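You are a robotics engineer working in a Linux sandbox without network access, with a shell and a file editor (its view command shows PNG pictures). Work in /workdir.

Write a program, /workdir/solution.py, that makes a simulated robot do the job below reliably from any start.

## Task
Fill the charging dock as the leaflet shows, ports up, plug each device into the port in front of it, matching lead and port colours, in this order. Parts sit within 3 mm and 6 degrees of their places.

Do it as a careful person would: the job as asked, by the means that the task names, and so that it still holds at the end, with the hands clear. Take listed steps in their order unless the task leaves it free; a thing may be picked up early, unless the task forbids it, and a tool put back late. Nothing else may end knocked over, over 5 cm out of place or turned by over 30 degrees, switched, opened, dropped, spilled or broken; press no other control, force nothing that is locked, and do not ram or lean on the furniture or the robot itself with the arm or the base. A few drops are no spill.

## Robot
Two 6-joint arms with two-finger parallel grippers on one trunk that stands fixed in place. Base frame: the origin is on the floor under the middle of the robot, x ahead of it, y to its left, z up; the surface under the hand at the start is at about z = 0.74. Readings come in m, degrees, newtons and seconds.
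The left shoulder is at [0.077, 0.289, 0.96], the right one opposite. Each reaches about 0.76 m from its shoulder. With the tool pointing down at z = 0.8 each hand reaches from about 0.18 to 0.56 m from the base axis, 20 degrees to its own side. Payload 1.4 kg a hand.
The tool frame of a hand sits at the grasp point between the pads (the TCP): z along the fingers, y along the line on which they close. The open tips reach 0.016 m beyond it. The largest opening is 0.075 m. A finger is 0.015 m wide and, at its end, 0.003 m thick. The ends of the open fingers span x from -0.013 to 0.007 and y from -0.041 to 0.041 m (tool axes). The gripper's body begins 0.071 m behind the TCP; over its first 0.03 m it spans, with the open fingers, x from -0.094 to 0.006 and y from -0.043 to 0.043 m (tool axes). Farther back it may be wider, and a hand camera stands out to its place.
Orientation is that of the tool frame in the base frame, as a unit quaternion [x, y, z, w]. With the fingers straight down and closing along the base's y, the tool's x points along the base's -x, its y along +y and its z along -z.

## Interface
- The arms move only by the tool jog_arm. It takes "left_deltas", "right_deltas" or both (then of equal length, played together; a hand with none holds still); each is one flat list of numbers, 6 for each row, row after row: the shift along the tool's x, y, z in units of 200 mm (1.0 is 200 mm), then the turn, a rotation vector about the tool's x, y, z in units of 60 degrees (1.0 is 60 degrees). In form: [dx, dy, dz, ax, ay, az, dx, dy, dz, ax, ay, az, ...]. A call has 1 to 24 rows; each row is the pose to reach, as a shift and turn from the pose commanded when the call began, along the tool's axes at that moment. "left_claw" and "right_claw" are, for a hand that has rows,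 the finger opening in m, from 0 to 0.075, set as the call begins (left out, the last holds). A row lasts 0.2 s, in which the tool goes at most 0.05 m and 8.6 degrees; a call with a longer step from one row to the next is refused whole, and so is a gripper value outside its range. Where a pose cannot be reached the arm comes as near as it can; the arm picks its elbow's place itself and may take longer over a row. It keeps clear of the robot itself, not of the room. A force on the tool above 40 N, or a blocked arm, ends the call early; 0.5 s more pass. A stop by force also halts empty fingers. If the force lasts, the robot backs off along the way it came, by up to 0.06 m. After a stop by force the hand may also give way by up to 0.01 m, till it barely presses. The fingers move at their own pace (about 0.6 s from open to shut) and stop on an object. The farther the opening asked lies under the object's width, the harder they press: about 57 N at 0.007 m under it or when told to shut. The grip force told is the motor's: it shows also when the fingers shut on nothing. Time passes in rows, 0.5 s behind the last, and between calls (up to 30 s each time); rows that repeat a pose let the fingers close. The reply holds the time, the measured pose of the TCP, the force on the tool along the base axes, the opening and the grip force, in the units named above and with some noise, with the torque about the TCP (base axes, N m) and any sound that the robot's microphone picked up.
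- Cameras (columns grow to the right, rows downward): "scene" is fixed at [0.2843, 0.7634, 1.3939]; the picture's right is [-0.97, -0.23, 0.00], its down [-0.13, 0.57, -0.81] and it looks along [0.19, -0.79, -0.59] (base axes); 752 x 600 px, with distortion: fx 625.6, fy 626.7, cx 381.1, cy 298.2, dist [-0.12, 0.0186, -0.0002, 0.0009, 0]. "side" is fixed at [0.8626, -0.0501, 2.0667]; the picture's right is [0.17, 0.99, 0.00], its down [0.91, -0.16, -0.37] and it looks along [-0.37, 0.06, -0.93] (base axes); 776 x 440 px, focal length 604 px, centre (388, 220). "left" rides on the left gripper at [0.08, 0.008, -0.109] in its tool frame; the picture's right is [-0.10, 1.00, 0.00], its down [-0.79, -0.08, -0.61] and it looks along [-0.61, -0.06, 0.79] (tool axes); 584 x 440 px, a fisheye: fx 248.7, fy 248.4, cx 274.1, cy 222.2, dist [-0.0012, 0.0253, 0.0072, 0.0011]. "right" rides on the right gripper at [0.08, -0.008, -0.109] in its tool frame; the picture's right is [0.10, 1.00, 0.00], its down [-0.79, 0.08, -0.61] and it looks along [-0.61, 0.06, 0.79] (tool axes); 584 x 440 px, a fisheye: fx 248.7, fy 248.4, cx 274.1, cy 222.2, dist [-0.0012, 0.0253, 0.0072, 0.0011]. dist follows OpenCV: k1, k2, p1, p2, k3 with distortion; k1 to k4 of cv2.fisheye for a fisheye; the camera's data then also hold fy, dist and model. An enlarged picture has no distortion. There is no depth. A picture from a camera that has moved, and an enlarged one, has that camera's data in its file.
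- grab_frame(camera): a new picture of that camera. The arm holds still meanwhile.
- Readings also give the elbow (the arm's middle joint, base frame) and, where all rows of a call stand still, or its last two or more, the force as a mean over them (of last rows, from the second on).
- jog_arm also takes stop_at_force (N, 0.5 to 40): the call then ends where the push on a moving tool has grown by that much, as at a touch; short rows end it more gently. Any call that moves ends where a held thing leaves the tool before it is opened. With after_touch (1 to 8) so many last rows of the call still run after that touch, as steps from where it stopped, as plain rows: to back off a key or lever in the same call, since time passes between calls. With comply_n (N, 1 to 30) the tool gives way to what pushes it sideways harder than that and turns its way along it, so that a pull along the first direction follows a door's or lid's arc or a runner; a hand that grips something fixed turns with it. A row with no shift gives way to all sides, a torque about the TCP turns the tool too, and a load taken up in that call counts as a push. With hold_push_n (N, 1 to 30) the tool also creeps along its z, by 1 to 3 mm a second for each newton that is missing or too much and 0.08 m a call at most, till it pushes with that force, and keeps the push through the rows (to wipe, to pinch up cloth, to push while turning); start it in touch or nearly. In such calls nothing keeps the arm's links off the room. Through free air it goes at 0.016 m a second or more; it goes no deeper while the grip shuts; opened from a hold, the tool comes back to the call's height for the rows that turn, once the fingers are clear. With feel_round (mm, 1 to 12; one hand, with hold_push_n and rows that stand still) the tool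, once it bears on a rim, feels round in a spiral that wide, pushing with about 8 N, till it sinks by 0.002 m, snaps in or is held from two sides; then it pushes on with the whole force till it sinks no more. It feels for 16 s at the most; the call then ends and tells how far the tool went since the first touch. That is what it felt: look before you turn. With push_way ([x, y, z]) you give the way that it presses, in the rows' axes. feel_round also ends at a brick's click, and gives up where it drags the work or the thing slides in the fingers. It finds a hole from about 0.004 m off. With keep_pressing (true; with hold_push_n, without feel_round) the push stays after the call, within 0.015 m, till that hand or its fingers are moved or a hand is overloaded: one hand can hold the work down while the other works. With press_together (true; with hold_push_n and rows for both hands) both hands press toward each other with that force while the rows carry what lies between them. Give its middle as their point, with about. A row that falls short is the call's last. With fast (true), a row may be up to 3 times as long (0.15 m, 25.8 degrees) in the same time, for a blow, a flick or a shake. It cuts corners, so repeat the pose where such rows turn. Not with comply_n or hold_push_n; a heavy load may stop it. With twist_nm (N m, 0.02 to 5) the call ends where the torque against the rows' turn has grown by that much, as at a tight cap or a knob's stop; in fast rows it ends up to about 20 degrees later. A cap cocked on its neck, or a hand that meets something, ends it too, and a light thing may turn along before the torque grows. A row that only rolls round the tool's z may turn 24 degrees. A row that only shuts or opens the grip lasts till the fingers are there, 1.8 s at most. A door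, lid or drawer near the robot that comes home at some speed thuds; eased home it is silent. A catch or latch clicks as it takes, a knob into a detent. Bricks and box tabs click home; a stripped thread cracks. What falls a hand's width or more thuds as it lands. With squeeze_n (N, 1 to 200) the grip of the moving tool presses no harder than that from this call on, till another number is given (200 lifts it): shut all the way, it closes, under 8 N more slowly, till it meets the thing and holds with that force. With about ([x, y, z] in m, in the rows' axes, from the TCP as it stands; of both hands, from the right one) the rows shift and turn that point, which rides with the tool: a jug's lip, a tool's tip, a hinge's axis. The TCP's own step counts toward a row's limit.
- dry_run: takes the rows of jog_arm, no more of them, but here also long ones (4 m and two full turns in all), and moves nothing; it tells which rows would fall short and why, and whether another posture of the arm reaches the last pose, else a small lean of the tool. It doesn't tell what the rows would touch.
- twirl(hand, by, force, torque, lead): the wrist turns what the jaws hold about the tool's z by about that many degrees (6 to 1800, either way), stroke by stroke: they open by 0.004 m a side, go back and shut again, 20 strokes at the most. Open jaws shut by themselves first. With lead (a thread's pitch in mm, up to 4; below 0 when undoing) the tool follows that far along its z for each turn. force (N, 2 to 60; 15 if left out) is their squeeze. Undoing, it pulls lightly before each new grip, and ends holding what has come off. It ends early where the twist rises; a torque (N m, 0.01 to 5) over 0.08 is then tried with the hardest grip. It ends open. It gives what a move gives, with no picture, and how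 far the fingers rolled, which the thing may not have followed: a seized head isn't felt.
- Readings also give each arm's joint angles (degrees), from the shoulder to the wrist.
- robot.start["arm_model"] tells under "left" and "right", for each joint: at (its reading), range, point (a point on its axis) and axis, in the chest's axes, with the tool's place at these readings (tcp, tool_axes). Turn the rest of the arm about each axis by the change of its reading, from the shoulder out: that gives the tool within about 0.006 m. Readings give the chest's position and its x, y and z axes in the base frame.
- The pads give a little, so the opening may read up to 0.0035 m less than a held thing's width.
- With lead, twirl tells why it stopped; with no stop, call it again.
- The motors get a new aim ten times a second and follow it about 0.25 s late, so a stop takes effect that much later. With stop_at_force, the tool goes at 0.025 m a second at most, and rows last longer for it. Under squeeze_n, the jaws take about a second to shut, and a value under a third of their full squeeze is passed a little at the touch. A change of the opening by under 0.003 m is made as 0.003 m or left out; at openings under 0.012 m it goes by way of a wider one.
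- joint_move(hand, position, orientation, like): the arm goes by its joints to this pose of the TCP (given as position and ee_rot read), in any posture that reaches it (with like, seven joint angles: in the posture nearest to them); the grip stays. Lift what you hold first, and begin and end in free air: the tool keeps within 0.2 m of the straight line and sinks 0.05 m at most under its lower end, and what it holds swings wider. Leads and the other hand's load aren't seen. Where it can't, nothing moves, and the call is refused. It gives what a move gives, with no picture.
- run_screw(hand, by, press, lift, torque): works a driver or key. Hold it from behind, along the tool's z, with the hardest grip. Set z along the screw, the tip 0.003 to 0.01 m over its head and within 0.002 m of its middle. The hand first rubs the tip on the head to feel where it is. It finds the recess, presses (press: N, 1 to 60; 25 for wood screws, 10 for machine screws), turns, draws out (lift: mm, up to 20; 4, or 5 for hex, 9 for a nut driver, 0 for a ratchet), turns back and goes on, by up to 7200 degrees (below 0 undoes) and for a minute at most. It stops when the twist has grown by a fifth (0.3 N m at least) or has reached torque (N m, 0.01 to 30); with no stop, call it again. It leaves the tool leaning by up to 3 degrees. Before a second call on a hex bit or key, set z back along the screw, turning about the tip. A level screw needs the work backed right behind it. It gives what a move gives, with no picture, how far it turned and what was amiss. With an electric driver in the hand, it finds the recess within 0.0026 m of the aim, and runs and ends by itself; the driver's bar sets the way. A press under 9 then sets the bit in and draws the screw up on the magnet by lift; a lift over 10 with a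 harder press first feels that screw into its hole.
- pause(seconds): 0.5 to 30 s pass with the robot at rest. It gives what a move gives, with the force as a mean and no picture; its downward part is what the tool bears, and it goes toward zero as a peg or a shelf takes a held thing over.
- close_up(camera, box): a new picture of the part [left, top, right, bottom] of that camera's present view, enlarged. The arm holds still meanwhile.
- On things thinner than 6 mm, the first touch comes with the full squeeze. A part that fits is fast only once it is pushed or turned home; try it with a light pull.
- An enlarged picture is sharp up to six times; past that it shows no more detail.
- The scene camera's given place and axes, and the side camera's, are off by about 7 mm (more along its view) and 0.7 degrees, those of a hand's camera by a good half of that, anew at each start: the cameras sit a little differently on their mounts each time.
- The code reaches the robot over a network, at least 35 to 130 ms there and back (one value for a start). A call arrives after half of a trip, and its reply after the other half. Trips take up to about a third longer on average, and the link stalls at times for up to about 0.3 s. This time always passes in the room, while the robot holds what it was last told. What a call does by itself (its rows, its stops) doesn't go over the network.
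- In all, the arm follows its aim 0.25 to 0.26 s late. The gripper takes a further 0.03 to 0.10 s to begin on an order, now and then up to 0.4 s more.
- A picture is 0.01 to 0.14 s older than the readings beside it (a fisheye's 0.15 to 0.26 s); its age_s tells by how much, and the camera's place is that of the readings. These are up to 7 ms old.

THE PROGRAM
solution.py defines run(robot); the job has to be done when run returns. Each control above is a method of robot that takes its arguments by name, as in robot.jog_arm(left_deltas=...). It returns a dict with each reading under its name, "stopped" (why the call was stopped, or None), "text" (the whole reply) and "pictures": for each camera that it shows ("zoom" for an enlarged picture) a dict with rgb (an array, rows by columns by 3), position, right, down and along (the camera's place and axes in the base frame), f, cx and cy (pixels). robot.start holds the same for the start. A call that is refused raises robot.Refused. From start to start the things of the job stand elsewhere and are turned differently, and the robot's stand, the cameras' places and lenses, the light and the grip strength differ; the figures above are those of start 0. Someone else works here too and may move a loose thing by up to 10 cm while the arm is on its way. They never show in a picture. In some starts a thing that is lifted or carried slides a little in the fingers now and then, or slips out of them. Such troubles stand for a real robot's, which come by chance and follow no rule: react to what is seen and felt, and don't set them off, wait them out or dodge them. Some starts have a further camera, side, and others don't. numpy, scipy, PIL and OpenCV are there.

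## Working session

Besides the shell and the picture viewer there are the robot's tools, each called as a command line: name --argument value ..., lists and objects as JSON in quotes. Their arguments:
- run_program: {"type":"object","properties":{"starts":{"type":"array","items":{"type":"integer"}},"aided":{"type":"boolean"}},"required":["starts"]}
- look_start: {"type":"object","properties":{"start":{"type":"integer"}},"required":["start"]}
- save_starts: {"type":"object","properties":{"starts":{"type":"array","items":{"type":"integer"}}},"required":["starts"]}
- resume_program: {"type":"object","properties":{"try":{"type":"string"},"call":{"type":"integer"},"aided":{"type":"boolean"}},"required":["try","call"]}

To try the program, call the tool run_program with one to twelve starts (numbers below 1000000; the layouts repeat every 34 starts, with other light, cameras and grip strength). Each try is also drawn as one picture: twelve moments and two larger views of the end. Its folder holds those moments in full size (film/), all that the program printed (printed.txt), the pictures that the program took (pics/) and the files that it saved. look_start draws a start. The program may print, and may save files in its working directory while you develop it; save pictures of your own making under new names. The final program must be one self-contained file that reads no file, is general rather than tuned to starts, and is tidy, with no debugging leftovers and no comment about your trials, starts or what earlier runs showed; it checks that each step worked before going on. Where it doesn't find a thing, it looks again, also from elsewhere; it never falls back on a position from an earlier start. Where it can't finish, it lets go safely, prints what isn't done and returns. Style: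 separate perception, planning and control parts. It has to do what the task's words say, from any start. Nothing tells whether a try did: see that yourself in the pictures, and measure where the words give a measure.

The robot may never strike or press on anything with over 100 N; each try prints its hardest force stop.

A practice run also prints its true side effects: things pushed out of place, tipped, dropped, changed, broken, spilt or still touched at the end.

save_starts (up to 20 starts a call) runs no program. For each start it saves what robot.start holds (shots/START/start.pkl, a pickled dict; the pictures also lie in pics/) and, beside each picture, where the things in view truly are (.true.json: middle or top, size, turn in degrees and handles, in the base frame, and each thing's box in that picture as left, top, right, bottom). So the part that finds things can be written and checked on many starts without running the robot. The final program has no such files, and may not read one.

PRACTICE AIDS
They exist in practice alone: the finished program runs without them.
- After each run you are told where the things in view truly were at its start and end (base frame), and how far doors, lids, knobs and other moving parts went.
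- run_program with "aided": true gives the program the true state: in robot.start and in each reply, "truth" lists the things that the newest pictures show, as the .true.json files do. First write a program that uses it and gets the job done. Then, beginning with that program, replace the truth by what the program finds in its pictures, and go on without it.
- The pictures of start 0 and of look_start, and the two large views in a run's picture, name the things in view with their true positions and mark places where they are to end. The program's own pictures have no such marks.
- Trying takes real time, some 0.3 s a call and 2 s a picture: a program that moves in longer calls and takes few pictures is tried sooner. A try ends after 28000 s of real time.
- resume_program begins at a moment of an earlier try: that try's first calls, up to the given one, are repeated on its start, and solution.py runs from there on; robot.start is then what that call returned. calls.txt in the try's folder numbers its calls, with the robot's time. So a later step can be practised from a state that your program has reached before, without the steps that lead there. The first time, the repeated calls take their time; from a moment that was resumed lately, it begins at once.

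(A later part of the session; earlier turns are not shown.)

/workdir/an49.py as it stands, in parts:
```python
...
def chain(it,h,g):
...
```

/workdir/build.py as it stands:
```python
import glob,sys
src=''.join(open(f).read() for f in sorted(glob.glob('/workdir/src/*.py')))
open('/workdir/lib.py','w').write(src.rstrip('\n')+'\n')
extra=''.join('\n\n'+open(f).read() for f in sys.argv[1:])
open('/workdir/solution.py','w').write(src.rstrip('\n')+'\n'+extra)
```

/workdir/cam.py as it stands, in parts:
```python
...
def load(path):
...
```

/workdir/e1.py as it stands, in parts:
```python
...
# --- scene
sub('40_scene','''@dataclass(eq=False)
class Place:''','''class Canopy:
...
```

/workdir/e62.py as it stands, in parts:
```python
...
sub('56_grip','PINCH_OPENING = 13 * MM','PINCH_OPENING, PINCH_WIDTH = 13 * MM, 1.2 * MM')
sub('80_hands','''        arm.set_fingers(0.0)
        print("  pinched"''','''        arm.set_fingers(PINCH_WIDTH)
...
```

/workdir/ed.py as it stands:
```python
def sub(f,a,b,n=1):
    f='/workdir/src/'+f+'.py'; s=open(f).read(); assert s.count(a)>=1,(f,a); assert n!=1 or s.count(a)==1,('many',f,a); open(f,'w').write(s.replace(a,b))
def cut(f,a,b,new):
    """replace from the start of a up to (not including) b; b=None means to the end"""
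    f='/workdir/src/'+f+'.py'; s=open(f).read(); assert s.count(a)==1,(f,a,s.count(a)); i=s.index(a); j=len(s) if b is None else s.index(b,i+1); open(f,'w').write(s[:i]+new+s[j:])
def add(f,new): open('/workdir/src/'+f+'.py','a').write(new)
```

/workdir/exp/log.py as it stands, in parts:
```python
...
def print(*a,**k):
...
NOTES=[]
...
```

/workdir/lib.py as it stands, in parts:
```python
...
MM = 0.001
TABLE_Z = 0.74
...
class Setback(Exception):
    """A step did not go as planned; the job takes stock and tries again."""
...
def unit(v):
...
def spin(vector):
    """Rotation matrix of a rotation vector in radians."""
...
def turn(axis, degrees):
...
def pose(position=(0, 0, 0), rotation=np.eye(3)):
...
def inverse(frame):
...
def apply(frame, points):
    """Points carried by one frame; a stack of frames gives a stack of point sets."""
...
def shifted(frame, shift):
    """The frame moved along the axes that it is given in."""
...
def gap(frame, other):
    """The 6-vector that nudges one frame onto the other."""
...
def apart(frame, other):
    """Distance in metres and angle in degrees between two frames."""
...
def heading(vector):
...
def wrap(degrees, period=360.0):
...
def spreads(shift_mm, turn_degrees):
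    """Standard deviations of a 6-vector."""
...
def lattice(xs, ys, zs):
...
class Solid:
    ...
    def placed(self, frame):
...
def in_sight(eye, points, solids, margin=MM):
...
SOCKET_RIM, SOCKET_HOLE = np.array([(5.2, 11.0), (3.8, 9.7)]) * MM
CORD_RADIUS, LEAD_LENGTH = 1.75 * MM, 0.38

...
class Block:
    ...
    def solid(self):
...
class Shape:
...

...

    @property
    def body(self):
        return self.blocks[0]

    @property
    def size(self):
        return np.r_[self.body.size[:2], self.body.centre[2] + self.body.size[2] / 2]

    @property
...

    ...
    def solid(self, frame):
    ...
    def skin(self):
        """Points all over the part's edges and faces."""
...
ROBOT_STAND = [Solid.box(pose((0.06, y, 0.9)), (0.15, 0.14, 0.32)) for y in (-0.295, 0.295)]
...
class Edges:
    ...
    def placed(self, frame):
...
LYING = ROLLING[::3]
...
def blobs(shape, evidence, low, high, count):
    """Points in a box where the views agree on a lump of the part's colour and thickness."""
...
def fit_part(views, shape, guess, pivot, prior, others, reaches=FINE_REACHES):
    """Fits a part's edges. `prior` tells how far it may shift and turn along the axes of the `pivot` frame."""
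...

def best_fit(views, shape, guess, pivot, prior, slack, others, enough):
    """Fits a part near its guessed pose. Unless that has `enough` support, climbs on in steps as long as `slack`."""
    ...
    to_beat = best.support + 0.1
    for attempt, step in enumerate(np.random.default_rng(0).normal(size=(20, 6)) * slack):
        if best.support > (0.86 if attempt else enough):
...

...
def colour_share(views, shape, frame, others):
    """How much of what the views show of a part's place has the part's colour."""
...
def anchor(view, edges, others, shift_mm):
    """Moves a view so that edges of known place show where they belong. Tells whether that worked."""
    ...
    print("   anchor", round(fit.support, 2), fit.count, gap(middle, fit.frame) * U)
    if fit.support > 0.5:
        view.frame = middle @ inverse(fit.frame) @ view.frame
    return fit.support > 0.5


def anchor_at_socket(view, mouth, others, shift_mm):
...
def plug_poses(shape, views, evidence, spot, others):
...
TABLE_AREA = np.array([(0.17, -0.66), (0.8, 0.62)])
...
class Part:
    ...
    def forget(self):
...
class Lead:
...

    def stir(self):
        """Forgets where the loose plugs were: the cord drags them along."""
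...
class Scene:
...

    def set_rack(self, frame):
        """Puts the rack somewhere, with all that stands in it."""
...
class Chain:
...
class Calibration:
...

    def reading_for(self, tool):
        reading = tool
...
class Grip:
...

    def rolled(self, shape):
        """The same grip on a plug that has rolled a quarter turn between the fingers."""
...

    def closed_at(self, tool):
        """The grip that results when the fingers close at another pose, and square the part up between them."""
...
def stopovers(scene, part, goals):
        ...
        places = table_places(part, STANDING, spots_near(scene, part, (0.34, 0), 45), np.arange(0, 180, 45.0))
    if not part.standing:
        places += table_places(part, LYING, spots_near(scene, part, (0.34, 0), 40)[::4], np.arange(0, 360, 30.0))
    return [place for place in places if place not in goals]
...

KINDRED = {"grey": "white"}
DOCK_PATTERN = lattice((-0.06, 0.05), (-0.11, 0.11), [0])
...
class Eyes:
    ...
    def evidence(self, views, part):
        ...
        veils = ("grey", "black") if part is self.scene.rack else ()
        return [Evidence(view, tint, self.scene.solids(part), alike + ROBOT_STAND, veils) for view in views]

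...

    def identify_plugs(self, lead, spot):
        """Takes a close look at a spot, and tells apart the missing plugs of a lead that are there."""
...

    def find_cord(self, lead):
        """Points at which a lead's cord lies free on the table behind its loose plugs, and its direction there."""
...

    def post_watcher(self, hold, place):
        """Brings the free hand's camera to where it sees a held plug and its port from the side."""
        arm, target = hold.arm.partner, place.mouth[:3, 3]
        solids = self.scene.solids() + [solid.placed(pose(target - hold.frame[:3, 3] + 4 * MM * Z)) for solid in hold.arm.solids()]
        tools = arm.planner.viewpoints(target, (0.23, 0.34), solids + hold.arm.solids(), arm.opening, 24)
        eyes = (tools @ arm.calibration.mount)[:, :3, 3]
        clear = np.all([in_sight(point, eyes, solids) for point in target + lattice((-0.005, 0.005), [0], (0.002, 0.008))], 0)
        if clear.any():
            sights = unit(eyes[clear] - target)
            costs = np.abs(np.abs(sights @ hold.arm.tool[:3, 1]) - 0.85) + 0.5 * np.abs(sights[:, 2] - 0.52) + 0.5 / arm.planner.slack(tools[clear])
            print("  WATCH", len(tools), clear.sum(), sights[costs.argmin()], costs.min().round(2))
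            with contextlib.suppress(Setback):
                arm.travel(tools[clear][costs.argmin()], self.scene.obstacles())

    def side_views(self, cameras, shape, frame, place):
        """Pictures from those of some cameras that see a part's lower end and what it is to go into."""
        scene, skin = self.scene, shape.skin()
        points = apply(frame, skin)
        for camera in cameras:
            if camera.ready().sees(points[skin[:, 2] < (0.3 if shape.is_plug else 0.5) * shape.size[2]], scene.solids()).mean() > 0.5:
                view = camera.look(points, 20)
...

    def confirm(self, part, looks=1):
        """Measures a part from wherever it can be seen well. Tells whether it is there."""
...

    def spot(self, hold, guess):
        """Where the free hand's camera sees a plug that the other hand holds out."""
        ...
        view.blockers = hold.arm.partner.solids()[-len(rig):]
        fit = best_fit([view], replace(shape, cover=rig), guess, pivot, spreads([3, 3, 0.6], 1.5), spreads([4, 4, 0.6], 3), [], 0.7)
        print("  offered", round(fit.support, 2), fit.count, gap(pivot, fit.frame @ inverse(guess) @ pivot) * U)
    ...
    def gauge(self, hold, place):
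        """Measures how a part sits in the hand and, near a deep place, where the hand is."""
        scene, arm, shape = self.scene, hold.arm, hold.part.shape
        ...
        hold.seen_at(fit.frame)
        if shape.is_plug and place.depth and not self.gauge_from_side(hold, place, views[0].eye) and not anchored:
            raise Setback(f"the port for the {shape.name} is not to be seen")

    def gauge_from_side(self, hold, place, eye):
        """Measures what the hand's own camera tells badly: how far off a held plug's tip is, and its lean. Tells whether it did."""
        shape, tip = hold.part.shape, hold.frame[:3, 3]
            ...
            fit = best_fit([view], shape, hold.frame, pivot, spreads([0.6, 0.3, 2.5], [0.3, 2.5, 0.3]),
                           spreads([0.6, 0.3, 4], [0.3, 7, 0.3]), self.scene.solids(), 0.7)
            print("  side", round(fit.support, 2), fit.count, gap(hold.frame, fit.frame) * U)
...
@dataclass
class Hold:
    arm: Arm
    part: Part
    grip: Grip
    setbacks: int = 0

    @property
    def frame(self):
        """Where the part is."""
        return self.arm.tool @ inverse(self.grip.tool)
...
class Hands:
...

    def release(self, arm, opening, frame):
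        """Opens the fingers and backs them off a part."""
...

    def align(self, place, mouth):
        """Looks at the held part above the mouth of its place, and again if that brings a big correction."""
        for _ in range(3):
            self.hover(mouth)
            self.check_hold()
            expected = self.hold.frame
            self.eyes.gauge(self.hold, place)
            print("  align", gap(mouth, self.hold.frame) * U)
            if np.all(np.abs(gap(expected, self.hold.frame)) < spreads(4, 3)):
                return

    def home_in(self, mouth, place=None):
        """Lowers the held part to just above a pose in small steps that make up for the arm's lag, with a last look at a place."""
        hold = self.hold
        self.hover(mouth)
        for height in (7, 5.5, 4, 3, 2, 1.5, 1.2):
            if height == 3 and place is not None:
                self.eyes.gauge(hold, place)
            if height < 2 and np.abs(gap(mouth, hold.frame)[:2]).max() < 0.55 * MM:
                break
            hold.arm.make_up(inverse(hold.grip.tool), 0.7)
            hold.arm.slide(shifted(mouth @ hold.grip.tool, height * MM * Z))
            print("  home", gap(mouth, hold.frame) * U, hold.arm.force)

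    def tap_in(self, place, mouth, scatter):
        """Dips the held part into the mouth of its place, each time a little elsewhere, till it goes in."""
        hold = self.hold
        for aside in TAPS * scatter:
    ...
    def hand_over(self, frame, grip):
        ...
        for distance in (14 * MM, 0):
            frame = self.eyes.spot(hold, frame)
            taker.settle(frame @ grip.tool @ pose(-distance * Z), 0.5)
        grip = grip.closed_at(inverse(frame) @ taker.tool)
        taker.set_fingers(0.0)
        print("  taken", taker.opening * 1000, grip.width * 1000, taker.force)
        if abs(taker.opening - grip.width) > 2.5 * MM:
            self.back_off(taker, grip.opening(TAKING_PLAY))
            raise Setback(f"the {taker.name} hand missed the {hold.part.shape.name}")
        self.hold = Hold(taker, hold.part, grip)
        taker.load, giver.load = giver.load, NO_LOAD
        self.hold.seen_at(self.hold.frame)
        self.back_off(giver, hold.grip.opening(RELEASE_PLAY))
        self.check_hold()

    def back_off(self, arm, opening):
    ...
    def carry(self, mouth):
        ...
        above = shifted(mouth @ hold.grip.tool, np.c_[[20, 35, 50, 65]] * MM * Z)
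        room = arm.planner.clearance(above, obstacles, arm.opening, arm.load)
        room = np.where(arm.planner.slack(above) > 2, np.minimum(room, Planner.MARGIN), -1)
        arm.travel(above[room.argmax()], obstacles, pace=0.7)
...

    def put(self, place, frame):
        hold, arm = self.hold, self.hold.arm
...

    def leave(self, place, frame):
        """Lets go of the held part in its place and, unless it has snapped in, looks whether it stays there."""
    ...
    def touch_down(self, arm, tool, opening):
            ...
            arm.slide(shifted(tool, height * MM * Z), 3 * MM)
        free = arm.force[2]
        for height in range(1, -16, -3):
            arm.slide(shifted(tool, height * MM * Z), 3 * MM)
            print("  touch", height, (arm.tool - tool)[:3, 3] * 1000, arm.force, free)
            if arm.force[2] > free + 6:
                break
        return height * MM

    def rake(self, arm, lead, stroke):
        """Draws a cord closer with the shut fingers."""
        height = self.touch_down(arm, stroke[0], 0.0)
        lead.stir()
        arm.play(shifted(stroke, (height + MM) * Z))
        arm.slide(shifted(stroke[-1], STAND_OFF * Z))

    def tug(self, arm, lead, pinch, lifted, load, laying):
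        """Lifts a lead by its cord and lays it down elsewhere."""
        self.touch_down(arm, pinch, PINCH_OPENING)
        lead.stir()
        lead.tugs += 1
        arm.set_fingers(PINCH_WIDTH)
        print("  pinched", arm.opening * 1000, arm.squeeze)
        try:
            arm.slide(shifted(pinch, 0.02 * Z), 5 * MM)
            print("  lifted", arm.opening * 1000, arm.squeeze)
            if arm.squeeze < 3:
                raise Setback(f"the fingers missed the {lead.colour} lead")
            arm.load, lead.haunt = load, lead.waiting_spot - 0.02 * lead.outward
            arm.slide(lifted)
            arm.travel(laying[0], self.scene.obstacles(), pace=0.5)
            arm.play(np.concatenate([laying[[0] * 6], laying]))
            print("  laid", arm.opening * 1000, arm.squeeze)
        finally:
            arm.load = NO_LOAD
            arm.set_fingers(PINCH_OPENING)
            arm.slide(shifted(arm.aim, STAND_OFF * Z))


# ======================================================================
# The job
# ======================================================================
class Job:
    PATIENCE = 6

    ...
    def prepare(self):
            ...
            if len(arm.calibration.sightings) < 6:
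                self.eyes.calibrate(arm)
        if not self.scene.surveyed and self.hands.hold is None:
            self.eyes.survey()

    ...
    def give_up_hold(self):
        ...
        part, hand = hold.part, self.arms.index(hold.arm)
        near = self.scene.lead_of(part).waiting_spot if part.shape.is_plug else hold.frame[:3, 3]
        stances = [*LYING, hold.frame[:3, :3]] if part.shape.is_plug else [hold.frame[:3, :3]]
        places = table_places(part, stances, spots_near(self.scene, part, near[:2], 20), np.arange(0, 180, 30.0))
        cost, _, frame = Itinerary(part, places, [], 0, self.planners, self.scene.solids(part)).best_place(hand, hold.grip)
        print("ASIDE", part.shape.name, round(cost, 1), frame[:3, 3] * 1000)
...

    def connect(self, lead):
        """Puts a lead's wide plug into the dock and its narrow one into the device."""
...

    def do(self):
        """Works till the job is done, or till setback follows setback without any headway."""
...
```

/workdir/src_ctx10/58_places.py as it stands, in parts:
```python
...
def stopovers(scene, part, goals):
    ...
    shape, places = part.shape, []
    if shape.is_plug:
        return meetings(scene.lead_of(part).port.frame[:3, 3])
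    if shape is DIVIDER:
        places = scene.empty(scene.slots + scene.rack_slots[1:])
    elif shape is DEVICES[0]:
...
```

```bash
cd /workdir && cat > e4.py <<'E'
from ed import *
# --- scene
sub('40_scene','''    def stir(self):''','''    def place_at(self, plug, frame):
        """The port that a plug stands in if it has some pose, or else None."""
        goal = dict(self.ends)[plug]
        return goal if frame[2, 2] > 0.9 and apart(frame, goal.frame)[0] < 10 * MM else None

    def adopt(self, options, least_merit):
        """Gives the lost plugs the best poses on offer that go together. Tells whether none is lost then."""
        for merit, frame, plug in sorted(options, key=lambda option: -option[0]):
            gaps = [np.linalg.norm(apply(frame, plug.shape.body.centre) - other.middle) for other, _ in self.ends if other.frame is not None]
            if merit > least_merit and plug.frame is None and all(11 * MM < length < LEAD_LENGTH for length in gaps):
                plug.frame, plug.place = frame, self.place_at(plug, frame)
                print("  plug", plug.shape.name, round(merit, 2), frame[:3, 3] * 1000, frame[:3, 2], frame[2, 0].round(2))
        return not self.lost_plugs

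    def stir(self):''')
sub('40_scene','''    @property
    def waiting_spot''','''    @property
    def lost_plugs(self):
        return [plug for plug in self.loose_plugs if plug.frame is None]

    @property
    def waiting_spot''')
sub('40_scene','''    @property
    def is_laid_out''','''    @property
    def haunts(self):
        """Where a lead that has been handled is likely to be, each as a middle and half a width."""
        bay = (self.port.frame + self.socket.frame)[:3, 3] / 2 - 0.03 * X
        return [] if self.haunt is None else [(self.haunt, 0.09), (self.waiting_spot - 0.08 * self.outward, 0.16), (bay, 0.13)]

    @property
    def is_laid_out''')
# --- eyes
sub('72_eyes','KINDRED = {"grey": "white"}','KINDRED = {"grey": "white", "wood": "yellow"}')
sub('72_eyes','alike + ROBOT_STAND','alike + self.scene.stand')
cut('72_eyes','''    def identify_plugs''','''    def find_cord''','''    def plug_options(self, lead, spot):
        """Takes a close look at a spot. Gives merit, pose and plug for each way in which a lost plug may lie there."""
        views, solids = self.close_views(spot, 0.055, 2), self.scene.solids()
        for plug in lead.lost_plugs if views else ():
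            for merit, frame in plug_poses(plug.shape, views, self.evidence(views, plug), spot, solids):
                spine = apply(frame, np.c_[[0.1, 0.5, 1.0]] * plug.shape.size[2] * Z)
                if lead.place_at(plug, frame) or all(solid.distance(spine).min() > -MM for solid in solids):
                    for view in views: NOTES.append(("option", view.call, plug.shape.name, frame, merit))
                    yield merit, frame, plug

    def sweeps(self, lead):
        """Sets of pictures, each with the corners of the room that it is good for: at a lead's haunts, then everywhere."""
        for middle, half_width in lead.haunts:
            low, high = middle[:2] + np.c_[[-1.2, 1.2]] * half_width
            yield self.close_views(middle, half_width, 3), (*low, TABLE_Z + 4 * MM), (*high, middle[2] + 0.08)
        for arms in (self.arms[1:], self.arms):
            yield self.overview(arms), (*TABLE_AREA[0], TABLE_Z + 4 * MM), (*TABLE_AREA[1], TABLE_Z + 0.07)

    def find_plugs(self, lead):
        """Searches for a lead's loose plugs, farther and farther afield and less and less choosy."""
        lead.stir()
        options, least_merit = [], 1.15 if lead.colour == "white" else 1.3
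        for views, low, high in self.sweeps(lead):
            looked_at = []
            for view in views[::-1]:
                self.scene.note_bare(view)
            for spot in blobs(lead.narrow.shape, self.evidence(views, lead.lost_plugs[0]), low, high, 5):
                if lead.can_reach(spot) and all(np.linalg.norm(spot - other) > 0.03 for other in looked_at):
                    looked_at.append(spot)
                    print("  spot", lead.colour, spot * 1000)
                    options += self.plug_options(lead, spot)
                    if lead.adopt(options, least_merit):
                        return
            least_merit = max(least_merit - 0.08, 1.0)
            if lead.adopt(options, least_merit):
                return
        if lead.lost_plugs == lead.loose_plugs:
            raise Setback(f"the {lead.colour} lead is nowhere to be seen")

''')
cut('72_eyes','''    def post_watcher''','''    def side_views''','''    def post_watcher(self, hold, place):
        """Brings the free hand's camera to where it sees a held plug and its port from the side, each time from another."""
        arm, target, scene = hold.arm.partner, place.mouth[:3, 3], self.scene
        holder = [solid.placed(pose(target - hold.frame[:3, 3] + 4 * MM * Z)) for solid in hold.arm.solids()]
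        tools = np.concatenate([arm.planner.viewpoints(target, distances, scene.obstacles() + holder + hold.arm.solids(), arm.opening, 24)
                                for distances in ((0.23, 0.3), (0.28, 0.36))])
        eyes = (tools @ arm.calibration.mount)[:, :3, 3]
        points = target + lattice((-0.005, 0.005), [0], (0.002, 0.008))
        clear = np.all([in_sight(point, eyes, scene.solids() + holder) for point in points], 0)
        if clear.any():
            tools, eyes, sights = tools[clear], eyes[clear], unit(eyes[clear] - target)
            costs = np.abs(np.abs(sights @ hold.arm.tool[:3, 1]) - 0.85) + 0.5 * np.abs(sights[:, 2] - 0.52) + 0.5 / arm.planner.slack(tools)
            costs -= 0.4 * np.mean([in_sight(point, eyes, scene.solids() + scene.stalks()) for point in [*points, *(points + 0.012 * Z)]], 0)
            costs += sum(0.3 * np.exp(-np.sum((sights - tried) ** 2, 1) / 0.2 ** 2) for tried in hold.watched_from)
            hold.watched_from += (sights[costs.argmin()],)
            print("  WATCH", len(clear), clear.sum(), sights[costs.argmin()], costs.min().round(2))
            with contextlib.suppress(Setback):
                arm.travel(tools[costs.argmin()], scene.obstacles())

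''')
cut('72_eyes','''    def confirm(self''','''    def spot(self''','''    def visits(self, part):
        """Gives an arm each time that its camera has been brought to another good view of a part."""
        target = apply(part.frame, (0, 0, 0.8 * part.shape.size[2]))
        for arm in sorted(self.arms, key=lambda arm: np.linalg.norm(arm.tool[:3, 3] - target)):
            yield from (arm for _ in self.tour(arm, target, (0.17, 0.32), 35, 3, [part]))

    def confirm(self, part, looks=1):
        """Measures a part from wherever it can be seen well. Tells whether it is there."""
        sightings = (arm for arm in self.visits(part) if self.measure(arm, part))
        return len(list(itertools.islice(sightings, looks))) > 0

    def insist(self, part):
        """It is a setback if a part is not to be seen from anywhere at the place where it should be."""
        if not self.confirm(part):
            part.forget()
            raise Setback(f"the {part.shape.name} is not where it was")

    def sees_home(self, arm, part):
        """Whether a close look shows a part just where it was put in."""
        shape, place, others = part.shape, part.place, self.scene.solids(part)
        view = arm.look(apply(place.frame, shape.skin()), 30)
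        anchor(view, self.scene.landmarks(place, view), self.scene.solids(place.host), 4.0)
        fit = fit_part([view], shape, place.frame, place.mouth, spreads([0.8, 0.8, 1.5], 1.5), others)
        least_support, leeway = (0.62, 3.2 * MM) if shape.is_plug else (0.3, 7 * MM)
        print("  seated", shape.name, round(fit.support, 2), round(colour_share([view], shape, fit.frame, others), 2), gap(place.frame, fit.frame) * U)
        NOTES.append(("fit", view.call, shape.name, fit.frame))
        return fit.support > least_support and apart(place.frame, fit.frame)[0] < leeway and colour_share([view], shape, fit.frame, others) > 0.5

    def is_home(self, part):
        return any(self.sees_home(arm, part) for arm in self.visits(part))

    def inspect(self):
        """Looks at every seated plug if one was heard to pop out, and forgets where that one was."""
        if any("pop" in arm.heard for arm in self.arms):
            for arm in self.arms:
                arm.heard.discard("pop")
            for plug in self.scene.plugs:
                if plug.snapped and not self.is_home(plug):
                    print("GONE", plug.shape.name)
                    plug.forget()

    def examine(self, hold):
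        """Finds how a plug has settled in the fingers: it may have rolled, be pinched across its corners or sit end for end."""
        arm, shape = hold.arm, hold.part.shape
        view, options = arm.look(apply(hold.frame, shape.skin()), 40), []
        for flipped, grip in itertools.product((False, True), hold.grip.rolls(shape, arm.opening)):
            guess = arm.tool @ inverse((grip.flipped(shape) if flipped else grip).tool)
            pivot = pose(apply(guess, shape.body.centre), view.frame[:3, :3])
            fit = best_fit([view], shape, guess, pivot, spreads(0.5, 0.8), spreads([0.5, 4, 0.5], 3), [], 0.6, tries=3)
            options.append((fit.support - 0.15 * flipped, fit.frame, grip.width))
        support, frame, width = max(options, key=lambda option: option[0])
        print("  examine", round(arm.opening * 1000, 1), [round(option[0], 2) for option in options], gap(hold.frame, frame) * U)
        NOTES.append(("fit", view.call, shape.name, frame))
        if support < 0.5:
            _, frame, width = options[0]
        hold.grip = replace(hold.grip, width=width)
        hold.seen_at(frame)

''')
sub('72_eyes','spreads([4, 4, 0.6], 3), [], 0.7)','spreads([4, 4, 0.6], 5), [], 0.7)')
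sub('72_eyes','''        """Measures how a part sits in the hand and, near a deep place, where the hand is."""''','''        """Measures how a part sits in the hand and, near a deep place, where the hand is. Tells whether the place was seen."""''')
sub('72_eyes','''        if shape.is_plug and place.depth and not self.gauge_from_side(hold, place, views[0].eye) and not anchored:
            raise Setback(f"the port for the {shape.name} is not to be seen")
''','''        if shape.is_plug:
            self.gauge_from_side(hold, place, views[0].eye)
        return anchored
''')
sub('72_eyes','''how far off a held plug's tip is, and its lean. Tells whether it did."""''','''how far off a held plug's tip is, and its lean."""''')
sub('72_eyes','''[0.3, 7, 0.3]), self.scene.solids(), 0.7)''','''[0.3, 7, 0.3]), self.scene.solids() + self.scene.stalks(), 0.7)''')
sub('72_eyes','''            if fit.support > 0.5:
                hold.seen_at(fit.frame)
                return True
        return False
''','''            if fit.support > 0.5:
                hold.seen_at(fit.frame)
                return
''')
sub('36_fit','slack, others, enough):','slack, others, enough, tries=20):')
sub('36_fit','size=(20, 6)','size=(tries, 6)')
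cut('56_grip','''    def rolled(self''','''    def closed_at''','''    def rolls(self, shape, opening):
        """The grips that this one may have become on a plug, going by the opening: on its edges, its faces or two corners."""
        grips = []
        for across in (0, 90, 61, 119):
            tool = pose(rotation=turn(Z, wrap(across - heading(self.tool[:3, 1]), 180))) @ self.tool
            grips.append(Grip(tool, np.abs(turn(Z, across) @ X) @ shape.size))
        misfits = [abs(grip.width - 0.8 * MM - opening) for grip in grips]
        return [grip for grip, misfit in zip(grips, misfits) if misfit < min(misfits) + 0.1 * MM]

    def flipped(self, shape):
        """The same grip on a plug that is the other way round."""
        half_turn = pose(shape.body.centre, spin(np.pi * self.tool[:3, 1])) @ pose(-shape.body.centre)
        return Grip(half_turn @ self.tool, self.width)

''')
# --- hands
sub('80_hands','''class Hold:
    arm: Arm
    part: Part
    grip: Grip
    setbacks: int = 0
''','''class Hold:
    """A part in a hand, with the `opening` that the fingers read when the grip was last checked."""
    arm: Arm
    part: Part
    grip: Grip
    opening: float
    setbacks: int = 0
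    watched_from: tuple = ()
''')
cut('80_hands','''        if not part.standing:
            arm.slide(above(-3''','''    def release(self''','''        free = arm.force[2]
        for height in () if part.standing else (-3, 0, 2):
            arm.slide(above(height * MM), 2.5 * MM)
            if arm.force[2] < free + 13:
                break
        grip = grip.closed_at(inverse(part.grip_frame) @ arm.tool)
        arm.set_fingers(0.0)
        print("  gripped", arm.opening * 1000, grip.width * 1000, arm.force)
        if part.is_loose_plug:
            grip = grip.rolls(part.shape, arm.opening)[0]
        if abs(arm.opening - grip.width) > 3.7 * MM:
            self.release(arm, grip.opening(play), part.frame)
            raise Setback(f"the fingers missed the {part.shape.name}")
        self.hold = Hold(arm, part, grip, arm.opening)
        arm.load = Load(apply(inverse(grip.tool), part.shape.skin()))
        return True

    def lift(self):
        arm, part = self.hold.arm, self.hold.part
        if part.shape.is_plug:
            lead = self.scene.lead_of(part)
            lead.stir()
            lead.haunt = lead.port.frame[:3, 3] * (1, 1, 0) + (-0.1, -0.1, TABLE_Z)
            arm.load.tether, arm.load.leash = lead.tether(part), LEASH
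        rise = part.depth + 25 * MM
        part.forget()
        arm.slide(shifted(arm.aim, rise * Z), 5 * MM)
        self.examine_hold()

    def check_hold(self):
        """It is a setback if the held part has left the fingers or turned in them."""
        arm, shape = self.hold.arm, self.hold.part.shape
        if arm.opening < 0.6 * MM:
            arm.load, self.hold = NO_LOAD, None
            arm.set_fingers(PINCH_OPENING)
            raise Setback(f"the {shape.name} slipped out")
        if abs(arm.opening - self.hold.opening) > (1.2 if shape.is_plug else 3.7) * MM:
            raise Setback(f"the {shape.name} turned in the fingers")

    def examine_hold(self):
        hold = self.hold
        hold.opening = hold.arm.opening
        self.check_hold()
        if hold.part.shape.is_plug:
            self.eyes.examine(hold)

    def take_stock(self):
        """After a surprise: finds out whether a part is still in the fingers, and how."""
        if self.hold is not None:
            self.hold.setbacks += 1
            self.hold.arm.set_fingers(0.0)
            with contextlib.suppress(Setback):
                self.examine_hold()

''')
cut('80_hands','''    def align(self''','''    def tap_in''','''    def align(self, place, mouth):
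        """Looks at the held part above a pose, and again after a big correction. Tells whether its place was seen."""
        seen = False
        for _ in range(3):
            self.hover(mouth)
            self.check_hold()
            expected = self.hold.frame
            seen = self.eyes.gauge(self.hold, place) or seen
            print("  align", gap(mouth, self.hold.frame) * U)
            if np.all(np.abs(gap(expected, self.hold.frame)) < spreads(4, 3)):
                break
        return seen

    def home_in(self, mouth, place=None, way=Z):
        """Brings the held part to just above a pose in small steps that make up for the arm's lag, with a last look at a place."""
        hold = self.hold
        self.hover(shifted(mouth, 8 * MM * way * (1, 1, 0)))
        for distance in (5.8, 4.3, 2.8, 1.8, 0.8, 0.3, 0):
            if distance == 1.8 and place is not None:
                self.eyes.gauge(hold, place)
            if distance < 0.8 and np.abs(gap(mouth, hold.frame)[:2]).max() < 0.55 * MM:
                break
            hold.arm.make_up(inverse(hold.grip.tool), 0.7)
            hold.arm.slide(shifted(mouth @ hold.grip.tool, (1.2 * Z + distance * way) * MM))
            print("  home", gap(mouth, hold.frame) * U, hold.arm.force)

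''')
sub('80_hands','''            frame = self.eyes.spot(hold, frame)
''','''            frame = self.eyes.spot(hold, frame)
            shift, angle = apart(*(np.array([hold.frame, frame]) @ pose(hold.part.shape.body.centre)))
            if shift > 9 * MM or angle > 12 or taker.planner.slack(frame @ grip.tool) < 3:
                hold.seen_at(frame)
                raise Setback(f"the {hold.part.shape.name} is not held as planned")
''')
sub('80_hands','Hold(taker, hold.part, grip)','Hold(taker, hold.part, grip, taker.opening)')
sub('80_hands','''        self.back_off(giver, hold.grip.opening(RELEASE_PLAY))
        self.check_hold()
''','''        self.back_off(giver, hold.grip.opening(RELEASE_PLAY))
        self.examine_hold()
''')
sub('80_hands','''        room = arm.planner.clearance(above, obstacles, arm.opening, arm.load)
''','''        room = arm.planner.rooms(above, obstacles, arm.opening, arm.load)[:, 0]
''')
cut('80_hands','''    def put(self''','''    def leave(self''','''    def plug_in(self, place, mouth, frame):
        """Lines the held plug up and presses it, time after time, till it snaps in. Tells whether it did.

        Later tries aim off along the line of sight, and come from the side to brush any cord off the port.
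        """
        hold, arm = self.hold, self.hold.arm
        sight = unit((mouth - arm.tool @ arm.calibration.mount)[:3, 3] * (1, 1, 0))
        for farther, way in ((0, Z), (0, 1.5 * sight), (1.2, Z), (-1.2, -1.5 * sight), (0, 1.5 * np.cross(Z, sight))):
            self.eyes.post_watcher(hold, place)
            if not any(self.align(place, shifted(mouth, rise * MM * Z)) for rise in (0, 18)):
                break
            aim = shifted(mouth, farther * MM * sight)
            self.home_in(aim, place, way)
            if self.press_home(aim, frame):
                return True
            arm.slide(shifted(mouth @ hold.grip.tool, 15 * MM * Z), 5 * MM)
            arm.offset = np.zeros(6)
        return False

    def slot_in(self, place, mouth, frame):
        """Lines the held part up and lowers it, time after time, till it gets all the way down. Tells whether it did."""
        for scatter in np.linspace(0.9, 2.1, 7) * MM:
            self.align(place, mouth)
            if (not place.depth or self.tap_in(place, mouth, scatter)) and self.set_down(frame):
                return True
        return False

    def put(self, place, frame):
        hold, mouth = self.hold, frame @ pose(place.depth * Z)
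        self.carry(mouth)
        if not (self.plug_in if hold.part.shape.is_plug else self.slot_in)(place, mouth, frame):
            hold.arm.slide(shifted(mouth @ hold.grip.tool, 20 * MM * Z), 5 * MM)
            raise Setback(f"the {hold.part.shape.name} does not go in")
        self.leave(place, frame)

''')
sub('80_hands','arm.set_fingers(PINCH_WIDTH)','arm.set_fingers(PINCH_WIDTH, squeeze_n=20)')
sub('80_hands','''            arm.set_fingers(PINCH_OPENING)
            arm.slide''','''            arm.set_fingers(PINCH_OPENING, squeeze_n=200)
            arm.slide''')
sub('10_parts','CORD_RADIUS, LEAD_LENGTH = 1.75 * MM, 0.38','CORD_RADIUS, LEAD_LENGTH, LEASH = 1.75 * MM, 0.38, 0.26')
# --- job
sub('90_job','PATIENCE = 6','PATIENCE = 10')
sub('90_job','''                self.eyes.calibrate(arm)
''','''                self.eyes.calibrate(arm)
        self.scene.place_stand(np.mean([arm.calibration.displacement() for arm in self.arms], 0))
''')
sub('40_scene','''    def set_rack(self''','''    def place_stand(self, shift):
        self.stand = [solid.placed(pose(shift)) for solid in ROBOT_STAND]

    def set_rack(self''')
sub('52_calib','''    def reading_for(self''','''    def displacement(self):
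        """How far the hand truly is from its reading, right before the robot's stand."""
        reading = pose((0.22, 0.25 * self.chain.side, 0.82), DOWN)
        return (self.true_tool(reading) - reading)[:3, 3]

    def reading_for(self''')
sub('90_job','''        near = self.scene.lead_of(part).waiting_spot if part.shape.is_plug else hold.frame[:3, 3]
        stances = [*LYING, hold.frame[:3, :3]] if part.shape.is_plug else [hold.frame[:3, :3]]
        places = table_places(part, stances, spots_near(self.scene, part, near[:2], 20), np.arange(0, 180, 30.0))
''','''        stances, spots = [hold.frame[:3, :3]], spots_near(self.scene, part, hold.frame[:2, 3], 20)
        if part.shape.is_plug:
            lead = self.scene.lead_of(part)
            lead.haunt = lead.waiting_spot - 0.09 * lead.outward
            stances, spots = [*LYING, *stances], spots_near(self.scene, part, lead.haunt[:2], 6)
        places = table_places(part, stances, spots, np.arange(0, 180, 30.0))
''')
cut('90_job','''    def connect(self''','''    def do(self''','''    def locate(self, lead):
        """Finds a lead's lost plugs. One that stands in its port may be home already."""
        self.eyes.find_plugs(lead)
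        for plug, goal in lead.open_ends:
            plug.snapped = plug.place is goal and self.eyes.is_home(plug)

    def connect(self, lead):
        """Puts a lead's wide plug into the dock and its narrow one into the device."""
        device = lead.socket.host
        if lead.attempts % 3 == 2 and not lead.narrow.depth and self.hands.hold is None and not self.eyes.is_home(device):
            self.eyes.insist(device)
        lead.attempts += bool(lead.open_ends)
        for _ in range(18):
            if self.hands.hold is None:
                self.eyes.inspect()
                if lead.open_ends and lead.open_ends[0][0].frame is None:
                    self.locate(lead)
            if not lead.open_ends:
                return
            plug, goal = lead.open_ends[0]
            if self.hands.hold is None and plug.is_loose_plug:
                if (plug.frame is None or not lead.is_laid_out) and self.rearrange(lead):
                    continue
                if plug.frame is None:
                    raise Setback(f"the {plug.shape.name} is nowhere to be seen")
            if not self.advance([plug], [goal]) and not (plug.is_loose_plug and self.rearrange(lead)):
                raise Setback(f"no way for the {plug.shape.name}")
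        raise Setback(f"the {lead.colour} lead does not get to its place")

    def recover(self):
        """Takes stock after a setback."""
        scene, hands = self.scene, self.hands
        for arm in self.arms:
            arm.planner.mishaps.append(arm.tool)
        hands.take_stock()
        if hands.hold is not None and hands.hold.setbacks >= (3 if hands.hold.part.shape.is_plug else 2):
            self.give_up_hold()
        for lead in scene.leads:
            lead.stir()
        scene.surveyed = hands.hold is not None or all(part.shape.is_plug for part in scene.loose_ends())

    def work(self):
        self.prepare()
        self.fill_dock()
        held = self.hands.hold and self.hands.hold.part
        for lead in sorted(self.scene.leads, key=lambda lead: -1 if held in lead.loose_plugs else lead.attempts // 6):
            self.connect(lead)
        for arm in self.arms:
            self.eyes.park(arm)
        self.eyes.inspect()

''')
E
python3 e4.py; python3 build.py exp/log.py; python3 -m pyflakes lib.py 2>/dev/null | grep -v -E "'(U|NOTES|SNAP)'" | head
```

```text
(no output)
```

```bash
cd /workdir && wc -l src/*.py && cat build.py && cat exp/log.py && cat an60.py
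```

```text
   173 src/00_head.py
   139 src/10_parts.py
   297 src/20_view.py
    55 src/30_dock.py
    15 src/32_fingers.py
   135 src/34_search.py
    89 src/36_fit.py
    59 src/38_leads.py
   288 src/40_scene.py
    81 src/50_kin.py
    93 src/52_calib.py
   159 src/54_plan.py
   221 src/56_grip.py
   106 src/58_places.py
   153 src/70_arm.py
   449 src/72_eyes.py
   347 src/80_hands.py
   230 src/90_job.py
  3089 total
import glob,sys
src=''.join(open(f).read() for f in sorted(glob.glob('/workdir/src/*.py')))
open('/workdir/lib.py','w').write(src.rstrip('\n')+'\n')
extra=''.join('\n\n'+open(f).read() for f in sys.argv[1:])
open('/workdir/solution.py','w').write(src.rstrip('\n')+'\n'+extra)
import pickle as _pk, io as _io, zlib as _zl, base64 as _b64
def _shapes(g): return {s.name:s for s in (g['DIVIDER'],g['RACK'],*g['DEVICES'],*g['WIDE_PLUGS'],*g['NARROW_PLUGS'])}
def dump_job(job,g):
    class P(_pk.Pickler):
        def persistent_id(s,o):
            n=type(o).__name__
            if n=='_Rec': return ('robot',)
            if n=='Shape': return ('shape',o.name)
            if isinstance(o,type) and g.get(o.__name__) is o: return ('class',o.__name__)
            if o is job.scene.cells: return ('cells',)
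            if n=='ndarray' and o.ndim==3 and o.size>300000: return ('zeros',o.shape,o.dtype.str)
            if n=='Generator': return ('rng',)
    f=_io.BytesIO(); P(f,2).dump(job); return _b64.b85encode(_zl.compress(f.getvalue(),9)).decode()
def load_job(text,robot,g):
    class Un(_pk.Unpickler):
        def persistent_load(s,p):
            if p[0]=='robot': return robot
            if p[0]=='shape': return _shapes(g)[p[1]]
            if p[0]=='class': return g[p[1]]
            if p[0]=='cells': return g['Scene']().cells
            if p[0]=='rng': return np.random.default_rng(1)
            return np.zeros(p[1],p[2])
    return Un(_io.BytesIO(_zl.decompress(_b64.b85decode(text)))).load()
import pickle as _pk, builtins as _b, io as _io, traceback as _tb, time as _tm
class _Rec:
    def __init__(s, robot):
        s._r=robot; s.start=robot.start; s.Refused=robot.Refused; s.log=[('start',{},s._strip(robot.start))]
    def _strip(s,r):
        d={k:v for k,v in r.items() if k!='pictures'}
        d['pictures']={k:{a:b for a,b in v.items() if a!='rgb'} for k,v in r.get('pictures',{}).items()}
        return d
    def __getattr__(s,name):
        if name.startswith('_'): raise AttributeError(name)
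        f=getattr(s._r,name)
        def call(**kw):
            if _tm.time()-_T0>_LIMIT: raise KeyboardInterrupt
            try: r=f(**kw)
            except s.Refused as e:
                s.log.append((name,kw,{'refused':str(e)})); raise
            s.log.append((name,kw,s._strip(r))); return r
        return call
_run=run
_out=_io.StringIO()
_rec=None
def print(*a,**k):
    _b.print(f'[{len(_rec.log)-1 if _rec else 0}]',*a,**k,file=_out)
NOTES=[]
_VIEWS={}
_vinit=View.__init__
def _vi(self,picture,table=None):
    _vinit(self,picture,table); self.call=len(_rec.log)-1
    if self.call:
        for k,v in _VIEWS.items():
            if not isinstance(v,tuple) and k<self.call-60: _VIEWS[k]=_vpack(v)
        _VIEWS[self.call]=self
def _vpack(v): return (v.frame,v.table,[(s.corners,s.normals,s.offsets) for s in v.blockers])
View.__init__=_vi
_SNAPS={}
def SNAP(job): _SNAPS[len(_rec.log)-1]=dump_job(job,globals())
def _snapped(f):
    def g(self,*a,**k):
        if _rec and len(_rec.log)-1 not in _SNAPS: SNAP(self)
        return f(self,*a,**k)
    return g
for _n in ('advance','connect','set_off','rearrange'):
    if hasattr(Job,_n): setattr(Job,_n,_snapped(getattr(Job,_n)))
U=np.r_[[1000]*3,[57.3]*3]
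_T0=_tm.time(); _LIMIT=5400
_work=Job.work
def _w(self):
    try: _work(self)
    except Setback: raise
    except Exception:
        _tb.print_exc(file=_out); raise Setback('BUG')
Job.work=_w
def run(robot):
    global _rec,_T0
    _T0=_tm.time()
    np.set_printoptions(linewidth=200,suppress=True,precision=2)
    _rec=_Rec(robot); t0=_tm.time()
    try: _run(_rec)
    except BaseException:
        _tb.print_exc(limit=-3,file=_out)
    finally:
        print('real',int(_tm.time()-t0),'cpu',int(_tm.process_time()))
        _pk.dump((_rec.log,NOTES,{k:v if isinstance(v,tuple) else _vpack(v) for k,v in _VIEWS.items()}),open('log.pkl','wb'))
        _pk.dump(_SNAPS,open('snaps.pkl','wb'))
        open('out.txt','w').write(_out.getvalue())
        _b.print(_out.getvalue()[-250:])
from an22 import *
def fix(J):
    J.scene.stand=ROBOT_STAND
    for a in J.arms: a.planner.mishaps=[]
    return J
def nm(g): 
    return f"t{np.degrees(np.arccos(-g.tool[2,2])):.0f} h{apply(g.tool,PAD)[2]*1000:.0f} w{g.width*1000:.0f}"
if __name__=='__main__':
  for x in sys.argv[1:]:
    s,c=x.split(':'); r=Run('028_start'+s); J=fix(job_at(r,int(c))); S=J.scene; H=J.hands.hold
    goal=dict(S.lead_of(H.part).ends)[H.part]; t=time.time()
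    choose=lambda plan: plan.best_place(J.arms.index(H.arm),H.grip)
    cost,place,frame,_=J.cheapest([H.part],[goal],choose,9)
    print(x,H.arm.name,nm(H.grip),round(cost,1),frame[:3,3]*1000,frame[:3,2],place.taking and nm(place.taking),round(time.time()-t))
```

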